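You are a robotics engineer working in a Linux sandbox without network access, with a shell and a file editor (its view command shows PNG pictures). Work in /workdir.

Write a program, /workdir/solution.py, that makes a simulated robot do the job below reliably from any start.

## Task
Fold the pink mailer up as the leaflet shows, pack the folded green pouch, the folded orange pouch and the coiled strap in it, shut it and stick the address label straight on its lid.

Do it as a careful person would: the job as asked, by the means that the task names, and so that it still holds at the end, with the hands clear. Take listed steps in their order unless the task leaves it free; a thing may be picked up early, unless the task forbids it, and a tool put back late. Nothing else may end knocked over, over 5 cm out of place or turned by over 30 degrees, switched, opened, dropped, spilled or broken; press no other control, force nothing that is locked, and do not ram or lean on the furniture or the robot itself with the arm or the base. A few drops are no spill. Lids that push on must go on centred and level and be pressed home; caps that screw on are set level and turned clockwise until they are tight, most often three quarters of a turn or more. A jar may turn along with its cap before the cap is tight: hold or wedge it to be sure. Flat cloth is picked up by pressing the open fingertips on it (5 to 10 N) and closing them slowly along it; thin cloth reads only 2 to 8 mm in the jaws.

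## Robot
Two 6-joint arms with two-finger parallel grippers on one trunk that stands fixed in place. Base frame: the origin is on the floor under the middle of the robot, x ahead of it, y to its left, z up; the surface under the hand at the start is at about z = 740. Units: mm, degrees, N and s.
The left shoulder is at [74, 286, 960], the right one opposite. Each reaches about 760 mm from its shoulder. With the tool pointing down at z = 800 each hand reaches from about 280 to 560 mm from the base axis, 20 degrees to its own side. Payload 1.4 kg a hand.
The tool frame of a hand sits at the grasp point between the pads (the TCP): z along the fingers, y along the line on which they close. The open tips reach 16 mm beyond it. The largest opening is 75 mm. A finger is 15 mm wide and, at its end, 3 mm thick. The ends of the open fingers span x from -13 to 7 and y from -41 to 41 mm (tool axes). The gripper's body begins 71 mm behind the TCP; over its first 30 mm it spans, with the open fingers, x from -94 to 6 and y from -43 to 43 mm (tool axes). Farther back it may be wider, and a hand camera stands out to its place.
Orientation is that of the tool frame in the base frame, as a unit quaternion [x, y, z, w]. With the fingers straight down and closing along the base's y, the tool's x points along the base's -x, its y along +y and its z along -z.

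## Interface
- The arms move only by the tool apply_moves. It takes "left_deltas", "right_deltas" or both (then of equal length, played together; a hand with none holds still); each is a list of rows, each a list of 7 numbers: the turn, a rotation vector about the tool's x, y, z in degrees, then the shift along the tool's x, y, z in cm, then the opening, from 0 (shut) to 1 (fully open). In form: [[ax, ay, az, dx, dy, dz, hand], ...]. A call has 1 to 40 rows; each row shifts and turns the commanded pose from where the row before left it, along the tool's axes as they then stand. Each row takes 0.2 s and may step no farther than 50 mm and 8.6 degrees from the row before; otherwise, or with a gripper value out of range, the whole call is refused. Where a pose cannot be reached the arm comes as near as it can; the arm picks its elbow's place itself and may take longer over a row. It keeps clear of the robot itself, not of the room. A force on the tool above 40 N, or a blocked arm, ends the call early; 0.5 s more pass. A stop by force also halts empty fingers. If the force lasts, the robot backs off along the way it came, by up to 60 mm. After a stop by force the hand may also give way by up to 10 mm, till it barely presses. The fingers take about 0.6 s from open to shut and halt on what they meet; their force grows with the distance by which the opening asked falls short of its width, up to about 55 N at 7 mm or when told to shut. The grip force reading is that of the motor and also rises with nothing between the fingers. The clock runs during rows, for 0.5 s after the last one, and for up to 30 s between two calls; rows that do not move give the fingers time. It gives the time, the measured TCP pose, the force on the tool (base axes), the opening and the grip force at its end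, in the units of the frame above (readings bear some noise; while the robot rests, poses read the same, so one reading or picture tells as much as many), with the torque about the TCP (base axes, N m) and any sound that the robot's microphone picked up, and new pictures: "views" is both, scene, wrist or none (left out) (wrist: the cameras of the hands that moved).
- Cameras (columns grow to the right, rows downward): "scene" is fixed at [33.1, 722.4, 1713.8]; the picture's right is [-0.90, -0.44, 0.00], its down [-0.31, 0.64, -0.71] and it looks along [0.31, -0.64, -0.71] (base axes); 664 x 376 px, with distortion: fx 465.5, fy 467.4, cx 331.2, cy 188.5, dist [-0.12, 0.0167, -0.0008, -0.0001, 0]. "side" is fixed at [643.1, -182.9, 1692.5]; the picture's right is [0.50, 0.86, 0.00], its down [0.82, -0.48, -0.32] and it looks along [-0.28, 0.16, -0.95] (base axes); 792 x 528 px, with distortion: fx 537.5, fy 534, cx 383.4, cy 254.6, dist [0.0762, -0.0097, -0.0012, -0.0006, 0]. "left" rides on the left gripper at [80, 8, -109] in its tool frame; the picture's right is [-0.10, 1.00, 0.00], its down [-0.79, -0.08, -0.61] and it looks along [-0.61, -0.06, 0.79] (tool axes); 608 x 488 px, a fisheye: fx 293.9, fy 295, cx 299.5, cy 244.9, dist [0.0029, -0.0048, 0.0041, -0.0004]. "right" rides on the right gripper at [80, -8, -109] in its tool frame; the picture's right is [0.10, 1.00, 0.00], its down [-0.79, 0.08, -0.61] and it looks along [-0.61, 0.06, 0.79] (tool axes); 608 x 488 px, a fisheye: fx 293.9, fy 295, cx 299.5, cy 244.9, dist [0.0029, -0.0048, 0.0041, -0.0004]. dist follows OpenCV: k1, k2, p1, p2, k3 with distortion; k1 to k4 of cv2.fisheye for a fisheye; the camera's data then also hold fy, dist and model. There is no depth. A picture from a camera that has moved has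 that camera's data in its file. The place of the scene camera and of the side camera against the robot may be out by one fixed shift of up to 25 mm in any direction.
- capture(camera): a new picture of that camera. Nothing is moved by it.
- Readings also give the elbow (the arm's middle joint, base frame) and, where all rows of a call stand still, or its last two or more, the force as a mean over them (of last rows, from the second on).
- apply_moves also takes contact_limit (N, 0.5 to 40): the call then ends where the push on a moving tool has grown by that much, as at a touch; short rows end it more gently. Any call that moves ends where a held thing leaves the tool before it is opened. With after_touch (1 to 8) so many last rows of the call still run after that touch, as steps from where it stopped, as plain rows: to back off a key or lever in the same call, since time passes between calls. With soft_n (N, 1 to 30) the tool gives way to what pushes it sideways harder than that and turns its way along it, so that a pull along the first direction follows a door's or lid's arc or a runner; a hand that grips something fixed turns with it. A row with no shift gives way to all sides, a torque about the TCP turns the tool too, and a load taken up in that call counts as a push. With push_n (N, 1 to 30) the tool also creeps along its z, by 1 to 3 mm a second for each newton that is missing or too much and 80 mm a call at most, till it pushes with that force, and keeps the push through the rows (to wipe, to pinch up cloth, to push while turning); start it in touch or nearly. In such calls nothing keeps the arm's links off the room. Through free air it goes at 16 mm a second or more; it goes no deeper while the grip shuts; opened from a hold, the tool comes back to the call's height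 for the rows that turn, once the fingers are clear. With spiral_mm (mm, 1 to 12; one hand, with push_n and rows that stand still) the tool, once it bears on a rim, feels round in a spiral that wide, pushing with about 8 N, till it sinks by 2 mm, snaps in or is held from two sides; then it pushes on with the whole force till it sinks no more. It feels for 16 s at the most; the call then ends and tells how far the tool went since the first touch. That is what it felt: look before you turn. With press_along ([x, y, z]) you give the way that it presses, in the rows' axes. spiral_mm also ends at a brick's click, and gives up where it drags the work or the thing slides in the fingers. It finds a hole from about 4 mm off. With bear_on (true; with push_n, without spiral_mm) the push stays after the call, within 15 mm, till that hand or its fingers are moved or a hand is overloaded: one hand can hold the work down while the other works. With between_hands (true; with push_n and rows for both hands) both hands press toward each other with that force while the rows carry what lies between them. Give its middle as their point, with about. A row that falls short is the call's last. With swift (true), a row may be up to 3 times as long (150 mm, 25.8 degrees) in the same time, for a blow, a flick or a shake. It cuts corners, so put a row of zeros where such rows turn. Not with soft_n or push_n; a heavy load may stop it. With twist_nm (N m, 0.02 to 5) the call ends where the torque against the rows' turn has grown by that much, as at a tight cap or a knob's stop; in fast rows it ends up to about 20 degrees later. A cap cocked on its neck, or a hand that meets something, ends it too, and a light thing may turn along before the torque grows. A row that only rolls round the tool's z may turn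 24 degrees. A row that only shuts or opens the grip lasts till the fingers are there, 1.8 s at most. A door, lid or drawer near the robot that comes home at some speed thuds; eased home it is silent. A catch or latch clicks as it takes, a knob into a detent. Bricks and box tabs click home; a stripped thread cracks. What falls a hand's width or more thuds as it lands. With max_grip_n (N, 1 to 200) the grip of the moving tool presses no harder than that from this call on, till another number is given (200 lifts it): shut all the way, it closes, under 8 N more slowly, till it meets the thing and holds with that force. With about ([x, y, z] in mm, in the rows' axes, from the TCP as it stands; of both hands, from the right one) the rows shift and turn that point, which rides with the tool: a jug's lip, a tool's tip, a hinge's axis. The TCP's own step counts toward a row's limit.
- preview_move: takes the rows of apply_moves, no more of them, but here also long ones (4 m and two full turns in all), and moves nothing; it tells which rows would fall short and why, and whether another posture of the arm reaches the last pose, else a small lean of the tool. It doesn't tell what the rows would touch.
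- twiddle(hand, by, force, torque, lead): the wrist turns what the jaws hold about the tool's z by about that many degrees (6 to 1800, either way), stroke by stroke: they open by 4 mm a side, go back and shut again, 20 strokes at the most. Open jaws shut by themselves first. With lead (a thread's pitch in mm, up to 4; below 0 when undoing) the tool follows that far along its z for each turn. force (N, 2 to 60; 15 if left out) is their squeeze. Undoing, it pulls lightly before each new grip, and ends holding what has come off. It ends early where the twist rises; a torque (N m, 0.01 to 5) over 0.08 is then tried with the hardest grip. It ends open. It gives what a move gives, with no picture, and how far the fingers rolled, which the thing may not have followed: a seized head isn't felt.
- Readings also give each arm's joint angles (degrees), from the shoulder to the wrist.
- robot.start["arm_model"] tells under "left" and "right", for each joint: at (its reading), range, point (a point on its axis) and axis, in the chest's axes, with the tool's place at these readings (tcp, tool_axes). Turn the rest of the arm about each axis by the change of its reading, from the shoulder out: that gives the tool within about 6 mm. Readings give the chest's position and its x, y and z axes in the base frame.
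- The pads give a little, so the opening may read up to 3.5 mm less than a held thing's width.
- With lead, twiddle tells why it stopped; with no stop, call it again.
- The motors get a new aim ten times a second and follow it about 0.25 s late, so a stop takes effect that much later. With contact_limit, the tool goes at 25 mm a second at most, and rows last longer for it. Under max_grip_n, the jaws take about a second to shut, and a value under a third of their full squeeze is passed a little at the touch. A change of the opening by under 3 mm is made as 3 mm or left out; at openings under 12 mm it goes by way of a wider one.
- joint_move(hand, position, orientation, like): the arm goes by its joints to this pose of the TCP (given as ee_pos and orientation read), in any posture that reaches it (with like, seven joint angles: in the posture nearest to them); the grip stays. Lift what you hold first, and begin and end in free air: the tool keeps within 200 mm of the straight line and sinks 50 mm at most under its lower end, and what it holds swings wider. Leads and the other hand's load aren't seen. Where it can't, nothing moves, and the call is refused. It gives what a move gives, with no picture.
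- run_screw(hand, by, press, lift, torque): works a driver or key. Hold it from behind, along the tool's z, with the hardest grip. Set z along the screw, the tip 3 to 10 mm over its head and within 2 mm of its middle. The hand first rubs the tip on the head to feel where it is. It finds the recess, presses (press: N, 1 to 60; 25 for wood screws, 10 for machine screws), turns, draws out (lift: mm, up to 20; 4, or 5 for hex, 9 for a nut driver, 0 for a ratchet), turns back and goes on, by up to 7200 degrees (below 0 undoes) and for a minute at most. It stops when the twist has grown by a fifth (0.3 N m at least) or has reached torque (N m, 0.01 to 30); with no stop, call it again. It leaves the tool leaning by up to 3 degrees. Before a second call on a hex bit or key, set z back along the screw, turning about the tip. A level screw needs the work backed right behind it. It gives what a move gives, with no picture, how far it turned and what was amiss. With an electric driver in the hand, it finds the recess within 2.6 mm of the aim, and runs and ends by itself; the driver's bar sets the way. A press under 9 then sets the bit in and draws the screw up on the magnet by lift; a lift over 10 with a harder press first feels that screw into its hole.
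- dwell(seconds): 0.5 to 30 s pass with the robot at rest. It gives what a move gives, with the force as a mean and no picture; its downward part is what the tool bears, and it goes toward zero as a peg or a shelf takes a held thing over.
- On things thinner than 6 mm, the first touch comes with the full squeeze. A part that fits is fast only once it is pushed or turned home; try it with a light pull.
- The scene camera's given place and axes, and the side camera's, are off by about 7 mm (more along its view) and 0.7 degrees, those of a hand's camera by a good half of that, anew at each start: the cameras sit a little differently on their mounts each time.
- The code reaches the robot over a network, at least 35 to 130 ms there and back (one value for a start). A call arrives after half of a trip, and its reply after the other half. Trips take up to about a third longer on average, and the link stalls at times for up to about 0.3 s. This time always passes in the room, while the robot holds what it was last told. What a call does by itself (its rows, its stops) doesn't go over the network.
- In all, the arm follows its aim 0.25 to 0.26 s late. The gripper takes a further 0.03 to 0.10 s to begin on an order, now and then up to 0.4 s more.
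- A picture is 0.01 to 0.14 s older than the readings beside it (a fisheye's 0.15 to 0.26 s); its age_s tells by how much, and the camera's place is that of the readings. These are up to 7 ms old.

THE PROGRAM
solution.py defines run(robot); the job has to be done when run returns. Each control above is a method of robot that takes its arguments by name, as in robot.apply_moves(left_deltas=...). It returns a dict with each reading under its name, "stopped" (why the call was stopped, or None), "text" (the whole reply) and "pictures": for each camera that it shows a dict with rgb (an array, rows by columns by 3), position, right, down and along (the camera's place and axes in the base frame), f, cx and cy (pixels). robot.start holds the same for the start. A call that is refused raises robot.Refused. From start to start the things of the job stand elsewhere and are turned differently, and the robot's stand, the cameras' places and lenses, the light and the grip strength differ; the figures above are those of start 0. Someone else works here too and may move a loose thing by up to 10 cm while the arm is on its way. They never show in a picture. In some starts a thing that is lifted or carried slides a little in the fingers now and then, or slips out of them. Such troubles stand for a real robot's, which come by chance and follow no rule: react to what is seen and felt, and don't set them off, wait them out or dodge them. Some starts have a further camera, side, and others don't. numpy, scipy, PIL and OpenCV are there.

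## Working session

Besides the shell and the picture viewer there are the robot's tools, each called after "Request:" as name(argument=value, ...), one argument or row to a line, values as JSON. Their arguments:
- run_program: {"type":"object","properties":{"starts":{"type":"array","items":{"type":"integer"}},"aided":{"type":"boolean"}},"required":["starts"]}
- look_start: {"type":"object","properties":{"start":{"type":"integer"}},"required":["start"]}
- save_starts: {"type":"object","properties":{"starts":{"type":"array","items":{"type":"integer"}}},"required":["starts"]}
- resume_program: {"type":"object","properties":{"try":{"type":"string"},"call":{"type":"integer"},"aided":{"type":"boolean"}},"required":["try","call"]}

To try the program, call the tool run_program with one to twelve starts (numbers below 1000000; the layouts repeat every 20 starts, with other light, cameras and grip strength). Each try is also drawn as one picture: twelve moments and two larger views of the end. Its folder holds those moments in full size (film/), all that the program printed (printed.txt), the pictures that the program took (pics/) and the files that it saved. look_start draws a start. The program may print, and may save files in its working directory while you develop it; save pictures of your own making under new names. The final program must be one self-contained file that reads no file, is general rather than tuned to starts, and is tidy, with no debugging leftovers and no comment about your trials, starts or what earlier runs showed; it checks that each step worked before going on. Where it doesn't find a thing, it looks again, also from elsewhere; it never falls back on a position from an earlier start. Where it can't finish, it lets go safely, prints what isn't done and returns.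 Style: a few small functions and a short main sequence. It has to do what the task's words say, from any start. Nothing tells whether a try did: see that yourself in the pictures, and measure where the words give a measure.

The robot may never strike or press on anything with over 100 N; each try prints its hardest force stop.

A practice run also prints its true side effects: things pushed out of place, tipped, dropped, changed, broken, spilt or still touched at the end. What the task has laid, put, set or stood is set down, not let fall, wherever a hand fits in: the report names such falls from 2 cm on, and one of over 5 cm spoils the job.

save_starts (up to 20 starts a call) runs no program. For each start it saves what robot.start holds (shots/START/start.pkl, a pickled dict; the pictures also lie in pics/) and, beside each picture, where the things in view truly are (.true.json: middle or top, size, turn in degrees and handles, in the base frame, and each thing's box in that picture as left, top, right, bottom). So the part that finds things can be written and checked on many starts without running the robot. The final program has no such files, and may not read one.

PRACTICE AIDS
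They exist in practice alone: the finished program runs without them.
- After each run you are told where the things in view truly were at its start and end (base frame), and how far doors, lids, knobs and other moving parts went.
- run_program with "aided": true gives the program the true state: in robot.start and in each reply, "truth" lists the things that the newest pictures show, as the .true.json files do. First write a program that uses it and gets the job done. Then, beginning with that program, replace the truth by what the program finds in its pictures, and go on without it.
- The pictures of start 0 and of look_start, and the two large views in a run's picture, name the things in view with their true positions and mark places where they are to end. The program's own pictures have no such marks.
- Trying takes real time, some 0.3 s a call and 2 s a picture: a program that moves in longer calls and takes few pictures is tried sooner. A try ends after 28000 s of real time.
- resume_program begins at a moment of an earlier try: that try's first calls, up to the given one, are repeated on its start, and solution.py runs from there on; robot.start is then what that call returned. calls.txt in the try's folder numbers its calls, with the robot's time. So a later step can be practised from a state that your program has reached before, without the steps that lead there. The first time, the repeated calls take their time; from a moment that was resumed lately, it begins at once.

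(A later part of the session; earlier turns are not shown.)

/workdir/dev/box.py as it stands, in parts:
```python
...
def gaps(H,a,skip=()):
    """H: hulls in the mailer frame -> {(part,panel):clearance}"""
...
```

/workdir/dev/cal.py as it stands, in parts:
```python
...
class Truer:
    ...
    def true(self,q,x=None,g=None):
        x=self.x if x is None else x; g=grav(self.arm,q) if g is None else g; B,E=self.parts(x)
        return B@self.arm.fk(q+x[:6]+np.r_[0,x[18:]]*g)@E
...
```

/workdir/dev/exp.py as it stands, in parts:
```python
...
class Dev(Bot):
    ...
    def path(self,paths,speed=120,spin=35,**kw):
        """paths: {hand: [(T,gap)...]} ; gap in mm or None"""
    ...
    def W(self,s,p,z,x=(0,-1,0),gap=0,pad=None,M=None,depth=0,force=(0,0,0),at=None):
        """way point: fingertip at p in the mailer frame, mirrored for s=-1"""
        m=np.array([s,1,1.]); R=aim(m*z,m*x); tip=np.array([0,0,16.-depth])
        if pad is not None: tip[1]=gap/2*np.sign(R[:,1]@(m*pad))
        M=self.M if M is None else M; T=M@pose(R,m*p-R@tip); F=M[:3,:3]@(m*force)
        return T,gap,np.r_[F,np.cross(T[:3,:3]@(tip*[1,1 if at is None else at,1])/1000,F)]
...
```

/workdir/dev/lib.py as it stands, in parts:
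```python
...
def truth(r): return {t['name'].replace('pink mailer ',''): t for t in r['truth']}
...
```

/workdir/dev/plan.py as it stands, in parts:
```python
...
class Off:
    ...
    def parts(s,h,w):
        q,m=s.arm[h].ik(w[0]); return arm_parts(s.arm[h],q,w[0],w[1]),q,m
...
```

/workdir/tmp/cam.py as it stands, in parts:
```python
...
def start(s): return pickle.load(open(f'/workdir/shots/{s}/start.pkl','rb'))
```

View /workdir/tmp/o.png

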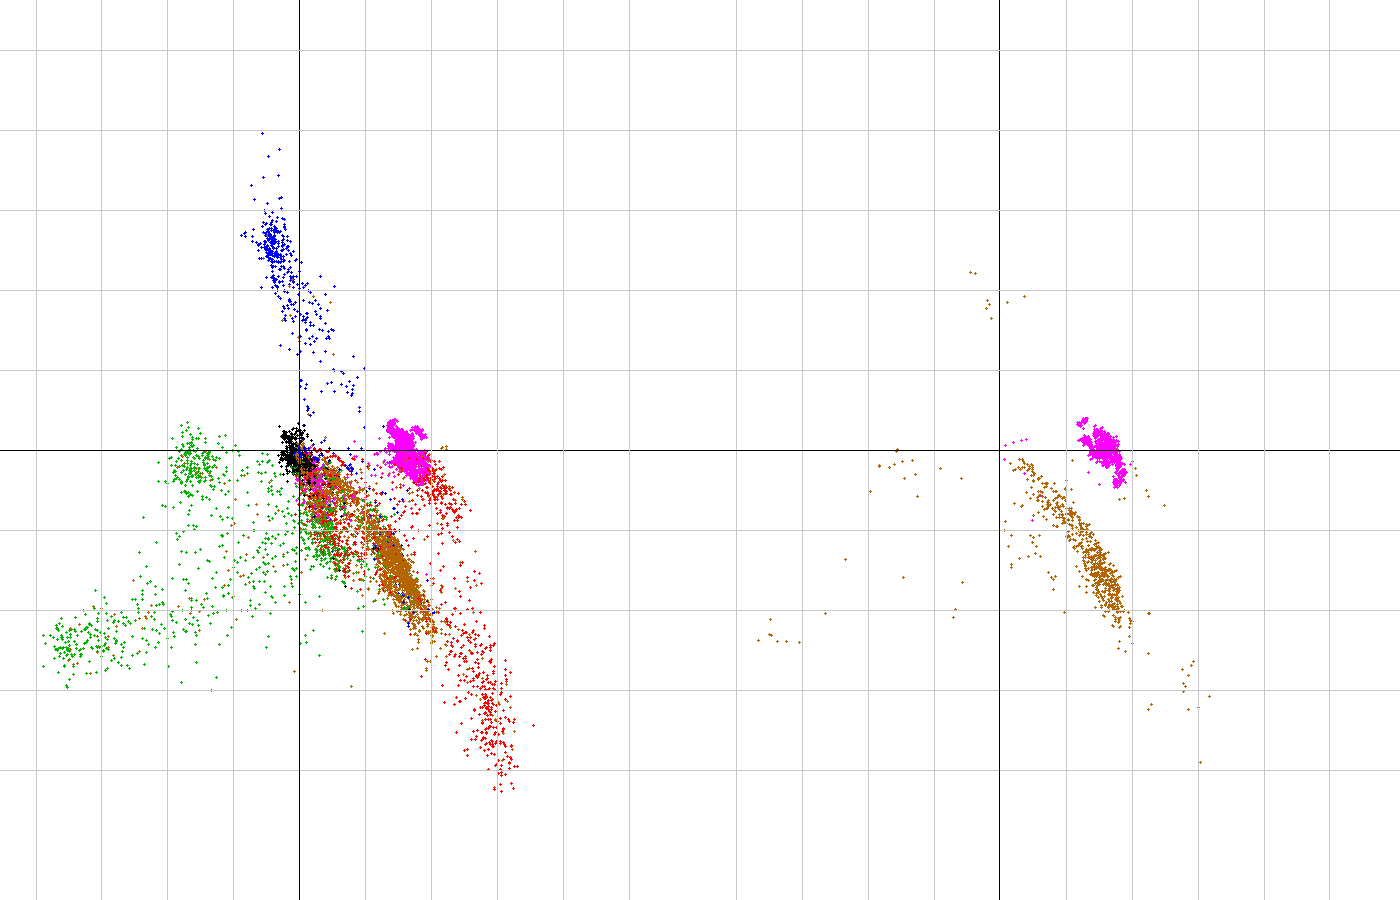

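```bash
cd /workdir
cat > tmp/p4.py <<'E'
import sys,json; sys.path.insert(0,'/workdir/dev')
from plan import *
from s2 import frame,D
for s in range(0,20,3):
    st=pickle.load(open(f'shots/{s}/start.pkl','rb')); d=json.load(open(f'shots/{s}/pics/000_side.true.json')); d=d if isinstance(d,list) else d['things']
    print(s,st['chest position'],[t['centre'][2] for t in d if t['name'] in('pink mailer','address label')],st['left_ee_pos'],st['right_ee_pos'],st['pictures']['scene']['position'])
print(st.keys(), st['pictures']['left'].keys())
A=dict(back=90,front=90,Lbear=90,Rbear=90,Lfear=90,Rfear=90,Lout=90,Ltop=90,Linn=90,Rout=90,Rtop=90,Rinn=90)
res=[]
for name,us,gap in(('pouch',(-25,),54),('strap',(48,),49)):
  res=[]
  for u in us:
   for v in(-5,3,10):
    for az in ((0,10,20) if name=='pouch' else (0,20,45,90)):
     for ln in(5,15,25,35):
      for tilt in(0,6,12,18):
        worst=99;why=None
        for y in(-100,40):
          o=Off(410,y); R=rot(Z,-az)@rot(X,tilt)@rot(Y,ln)
          for dz in(0,45,80):
            w=o.W(1,[u,v,7+dz+23*np.sin(np.radians(tilt))*.7],R@-Z,x=R@X,gap=gap); H,q,m=o.parts('right',w); H={k:tf(inv(o.M),V) for k,V in H.items()}
            g={k:x for k,x in gaps(H,A,skip=('base','Lbear','Rbear','Lfear','Rfear','Lout','Linn','Ltop','Lwing')).items() if k[1]!='table' or k[0]=='cam'}; k=min(g,key=g.get)
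            if min(g[k],m)<worst: worst=min(g[k],m); why=k if g[k]<m else 'ik'
            if worst<2: break
          if worst<2: break
        res.append((round(worst),u,v,az,ln,tilt,why))
  for r in sorted(res,key=lambda r:-r[0])[:14]: print(name,r)
E
time python tmp/p4.py
```

```text
0 [0.0, -0.1, 959.9] [741.0, 815.0] [270.3, 43.7, 956.0] [319.9, -231.6, 954.9] [  33.1  722.4 1713.8]
3 [0.1, 0.0, 960.0] [741.0, 815.0] [278.0, 185.6, 1008.4] [325.9, -75.8, 954.1] [  69.4  784.9 1366.4]
6 [0.0, -0.0, 960.1] [741.0, 815.0] [336.4, 208.3, 955.5] [271.1, -454.6, 953.9] [ 404.5 -724.1 1457.5]
9 [0.1, -0.2, 959.9] [741.0, 815.0] [304.9, 248.5, 991.2] [271.3, -38.0, 994.4] [  75.7  766.6 1520.6]
12 [0.1, 0.1, 959.9] [741.0, 815.0] [266.4, 57.5, 955.7] [280.6, -573.6, 956.0] [ 361.6  617.3 1457.1]
15 [-0.2, 0.0, 960.1] [741.0, 815.0] [354.9, 171.2, 954.6] [272.7, -452.2, 953.0] [ 111.3  949.2 1677.6]
18 [0.0, -0.2, 959.8] [741.0, 815.0] [335.1, 340.9, 959.0] [272.3, -8.0, 954.2] [ 717.5 -437.1 1377.6]
dict_keys(['stopped', 'text', 'time_s', 'left_ee_pos', 'left_orientation', 'left_ft_force', 'left_wrist_torque', 'left_finger_gap', 'left_grasp_force', 'left_joint angles', 'left_elbow', 'right_ee_pos', 'right_orientation', 'right_ft_force', 'right_wrist_torque', 'right_finger_gap', 'right_grasp_force', 'right_joint angles', 'right_elbow', 'chest position', 'chest axes', 'pictures', 'arm_model']) dict_keys(['position', 'right', 'down', 'along', 'f', 'cx', 'cy', 'fy', 'dist', 'model', 'age_s', 'rgb'])
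pouch (1, -25, -5, 0, 5, 0, ('fin+1', 'front'))
pouch (1, -25, -5, 0, 15, 0, ('fin+1', 'front'))
pouch (1, -25, 3, 0, 5, 6, ('fin+1', 'front'))
pouch (1, -25, 3, 0, 15, 6, ('fin+1', 'front'))
pouch (0, -25, -5, 0, 25, 0, ('fin+1', 'front'))
pouch (0, -25, 10, 0, 5, 12, ('fin+1', 'front'))
pouch (-1, -25, 3, 0, 25, 6, ('fin+1', 'front'))
pouch (-1, -25, 10, 0, 15, 12, ('fin+1', 'front'))
pouch (-1, -25, 10, 0, 25, 12, ('fin+1', 'front'))
pouch (-2, -25, 3, 0, 5, 0, ('fin-1', 'lid'))
pouch (-2, -25, 3, 0, 15, 0, ('fin-1', 'lid'))
pouch (-2, -25, 3, 0, 25, 0, ('fin-1', 'lid'))
pouch (-2, -25, 3, 0, 35, 0, ('fin-1', 'back'))
pouch (-2, -25, 3, 0, 35, 6, ('fin+1', 'front'))
strap (5, 48, 10, 90, 35, 18, ('fin-1', 'lid'))
strap (3, 48, -5, 0, 5, 0, ('fin+1', 'front'))
strap (3, 48, 3, 0, 5, 6, ('fin+1', 'front'))
strap (2, 48, -5, 0, 15, 0, ('fin+1', 'front'))
strap (2, 48, -5, 90, 25, 12, ('fin+1', 'lid'))
strap (2, 48, -5, 90, 25, 18, ('fin-1', 'lid'))
strap (2, 48, 3, 0, 15, 6, ('fin+1', 'front'))
strap (2, 48, 3, 90, 35, 18, ('body', 'front'))
strap (2, 48, 10, 0, 5, 12, ('fin+1', 'front'))
strap (2, 48, 10, 0, 15, 12, ('fin+1', 'front'))
strap (2, 48, 10, 0, 25, 12, ('fin+1', 'Rinn'))
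strap (1, 48, 3, 0, 5, 0, ('fin-1', 'lid'))
strap (1, 48, 3, 0, 15, 0, ('fin-1', 'lid'))
strap (1, 48, 3, 0, 25, 0, ('fin-1', 'lid'))
real	0m4.252s
user	0m3.679s
sys	0m0.537s
```

```bash
cd /workdir; sed -i 's/7+dz+23\*np.sin(np.radians(tilt))\*.7/13+dz/; s/for v in(-5,3,10)/for v in(-6,-2,2,6)/; s/(0,6,12,18)/(0,4,8,12)/; s/(0,10,20) if/(0,8) if/; s/(0,20,45,90)/(0,10)/; s/(5,15,25,35)/(0,10,20,30)/; s/,54)/,52)/; s/dz in(0,45,80)/dz in(0,30,60,90)/; s/\[:14\]/[:12]/; s/^for s in range(0,20,3)/for s in range(0)/; /^print(st.keys/d' tmp/p4.py; python tmp/p4.py
```

```text
pouch (5, -25, 2, 0, 10, 4, ('fin-1', 'lid'))
pouch (4, -25, -2, 0, 10, 0, ('fin-1', 'lid'))
pouch (4, -25, -2, 0, 20, 0, ('fin-1', 'lid'))
pouch (4, -25, 2, 0, 20, 4, ('fin-1', 'lid'))
pouch (4, -25, 6, 0, 10, 8, ('fin+1', 'front'))
pouch (4, -25, 6, 0, 20, 8, ('fin+1', 'front'))
pouch (3, -25, -6, 0, 10, 0, ('fin+1', 'front'))
pouch (3, -25, -6, 0, 20, 0, ('fin+1', 'front'))
pouch (2, -25, -2, 0, 10, 4, ('fin+1', 'front'))
pouch (2, -25, -2, 0, 20, 4, ('fin+1', 'front'))
pouch (2, -25, -2, 0, 30, 0, ('fin+1', 'front'))
pouch (2, -25, 6, 0, 0, 8, 'ik')
strap (6, 48, -6, 0, 0, 0, ('fin+1', 'front'))
strap (6, 48, -2, 0, 10, 0, ('wrist', 'tuck'))
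strap (6, 48, 2, 0, 0, 4, ('fin-1', 'lid'))
strap (6, 48, 2, 0, 10, 4, ('fin-1', 'lid'))
strap (6, 48, 6, 0, 0, 8, ('fin+1', 'front'))
strap (5, 48, -2, 0, 0, 0, ('wrist', 'tuck'))
strap (5, 48, -2, 0, 20, 0, ('wrist', 'tuck'))
strap (5, 48, 2, 0, 20, 4, ('fin+1', 'front'))
strap (5, 48, 6, 0, 10, 8, ('fin+1', 'front'))
strap (4, 48, -6, 0, 10, 0, ('fin+1', 'front'))
strap (4, 48, -2, 0, 0, 4, ('fin+1', 'front'))
strap (3, 48, -6, 0, 20, 0, ('fin+1', 'front'))
```

```bash
cd /workdir; sed -n 77,84p runs/050_start1/calls.txt | cut -c1-200; grep -h "out of reach\|stopped in\|heard" runs/*/log.txt | cut -c1-230 | sed -E 's/[0-9.]+/N/g' | sort | uniq -c | sort -rn | head -20; ls runs/050_start1 | head; python - <<'E'
import pickle
s=pickle.load(open('/workdir/runs/050_start1/states.pkl','rb'))
for k in (77,78,79,80,81,82): 
    if k in s: print(k,s[k][4]['time_s'],s[k][4]['right_ee_pos'],s[k][0]['right'][:3,3],s[k][4]['right_finger_gap'])
E
grep -h "out of reach" -A2 runs/0[345]*/log.txt | cut -c1-220 | head -30
```

```text
77 170.9 s capture
78 174.5 s dwell
79 176.8 s apply_moves
80 176.9 s capture
81 179.5 s apply_moves
82 182.1 s apply_moves
83 184.9 s apply_moves
84 186.3 s apply_moves
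      9   N N ["left hand out of reach, approached as far as the arm can: row N (row N: the arm would meet the robot's body; short by N mm and N degrees)"]
      4   N N ['stopped in row N (left hand): the held thing left the tool; the commanded pose is now the measured one']
      4   N N ["right hand out of reach, approached as far as the arm can: row N (row N: the arm would meet the robot's body; short by N mm and N degrees)"]
      4   N N ["right hand out of reach, approached as far as the arm can: row N (row N: the arm can't take that pose from this posture; short by N mm and N degrees)"]
      4   !! stopped in row N (right hand): the force on the tool passed its limit at N N (the readings are from after the stop); the commanded pose is now the measured one
      3   N N ['stopped in row N (right hand): the force on the tool passed its limit at N N (the readings are from after the stop); the commanded pose is now the measured one']
      2   N N ['stopped in row N (left hand): the arm was blocked (hand on something outside); the commanded pose is now the measured one']
      2   N N ['right hand out of reach, approached as far as the arm can: row N (row N: the arm would meet the other arm; short by N mm and N degrees)']
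      2   N N ['heard: click, click']
      2   !! stopped in row N (left hand): the held thing left the tool; the commanded pose is now the measured one
      2   !! stopped in row N (left hand): the force on the tool passed its limit at N N (the readings are from after the stop); the commanded pose is now the measured one
      2   !! stopped in row N (left hand): the arm was blocked (hand on something outside); the commanded pose is now the measured one
      1   N ['right hand out of reach, approached as far as the arm can: row N (row N: the arm would meet the other arm; short by N mm and N degrees)']
      1   N N ['the left forearm leant on something, up to N N', 'stopped in row N (left hand): the force on the tool passed its limit at N N (the readings are from after the stop); the commanded pose is now the measured one']
      1   N N ['stops so far: N, the hardest at N N', 'stopped in row N (right hand): the force on the tool passed its limit at N N (the readings are from after the stop); the commanded pose is now the measured one']
      1   N N ['stopped in row N (left hand): the force on the tool passed its limit at N N (the readings are from after the stop); the commanded pose is now the measured one']
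      1   N N ['stopped in row N (left hand): the force on the tool passed its limit at N N (the readings are from after the stop) (hand on the other arm); the commanded pose is now the measured one']
      1   N N ['left hand out of reach, approached as far as the arm can: row N (row N: joint N at its end (N is at the shoulder); short by N mm and N degrees)']
      1   N N ['heard: thud']
      1   !! stopped in row N (left hand): the force on the tool passed its limit at N N (the readings are from after the stop) (hand on the other arm); the commanded pose is now the measured one
calls.txt
film
film.png
log.txt
pics
printed.txt
snap_0016_right.pkl
snap_0019_right.pkl
snap_0025_left.pkl
snap_0028_left.pkl
77 170.8 [316.6, -37.8, 766.0] [299.33918708 -49.31633559 717.61104342] 68.5
78 174.5 [316.6, -37.8, 766.0] [299.33918708 -49.31633559 717.61104342] 68.5
79 176.8 [313.3, -40.4, 771.7] [313.3 -40.4 771.7] 75.1
80 176.8 [313.3, -40.4, 771.7] [313.3 -40.4 771.7] 75.1
81 179.5 [293.4, -42.3, 776.3] [293.4 -42.3 776.3] 43.7
82 182.1 [293.3, -42.3, 776.3] [293.4 -42.3 776.3] 43.7
  .. 66 ["right hand out of reach, approached as far as the arm can: row 1 (row 1: the arm can't take that pose from this posture; short by 0.0 mm and 4.0 degrees)"]
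  !! None
[67] rest t=166.9 moved [0. 1.] 0 z 741.0 tilt 0 | bwall=68 fwall=8 Lfear=1 Linn=17 Ltop=1 Rbear=-1
  .. 68 ["right hand out of reach, approached as far as the arm can: row 10 (row 10: the arm would meet the robot's body; short by 9.0 mm and 1.0 degrees)"]
  !! None
[70] hold l tip [-58.3   3.1  -2.4] err [-8.3 -4.9 -5.1] [-0.8  1.7  0.5] F [-0.7 -0.4 28.8] gap 0.0
--
  .. 66 ["right hand out of reach, approached as far as the arm can: row 1 (row 1: the arm can't take that pose from this posture; short by 0.0 mm and 4.0 degrees)"]
  !! None
[67] rest t=165.3 moved [0. 2.] 1 z 741.0 tilt 0 | bwall=68 fwall=7 Lfear=1 Linn=19 Ltop=1 Rbear=-1 Rinn=5
--
  .. 85 ["right hand out of reach, approached as far as the arm can: row 5 (row 5: the arm would meet the robot's body; short by 6.0 mm and 2.0 degrees)"]
  !! None
  .. 86 ["right hand out of reach, approached as far as the arm can: row 1 (row 1: the arm would meet the robot's body; short by 13.0 mm and 0.0 degrees)"]
  !! None
[86]  r tip [ 196.9 -108.1   80.1] err [0. 0. 0.] [0. 0. 0.] F [-0.4 -1.1  0.7] gap 0.0
--
  .. 112 ["left hand out of reach, approached as far as the arm can: row 4 (row 4: the arm would meet the robot's body; short by 6.0 mm and 0.0 degrees)"]
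  !! None
  .. 113 ["left hand out of reach, approached as far as the arm can: row 1 (row 1: the arm would meet the robot's body; short by 9.0 mm and 0.0 degrees)"]
  !! None
[113]  l tip [-194.7  -91.6   69.7] err [0. 0. 0.] [0. 0. 0.] F [ 0.   0.2 -0.4] gap 0.0
--
  .. 116 ["left hand out of reach, approached as far as the arm can: row 1 (row 1: the arm would meet the robot's body; short by 13.0 mm and 1.0 degrees)"]
  !! None
[117] rest t=267.7 moved [0. 0.] 0 z 741.0 tilt 0 | bwall=64 fwall=70 Linn=12 Ltop=2 Rbear=70 Rfear=76 Rinn=6
--
  .. 79 ["right hand out of reach, approached as far as the arm can: row 1 (row 1: the arm can't take that pose from this posture; short by 0.0 mm and 5.0 degrees)"]
  !! None
[80] rest t=176.8 moved [1. 2.] 0 z 741.0 tilt 0 | bwall=82 fwall=6 Lfear=1 Linn=12 Ltop=1
```

```bash
cd /workdir; wc -l dev/*.py; ls; ls runs | tail -5
```

```text
   81 dev/box.py
   75 dev/cal.py
   73 dev/dry.py
  125 dev/exp.py
   51 dev/flat.py
  133 dev/lib.py
   28 dev/plan.py
  385 dev/s2.py
  222 dev/steps.py
 1173 total
dev
pics
runs
shots
solution.py
start0
tmp
064_start1
065_start1
066_start1
067_start1
068_start1
```

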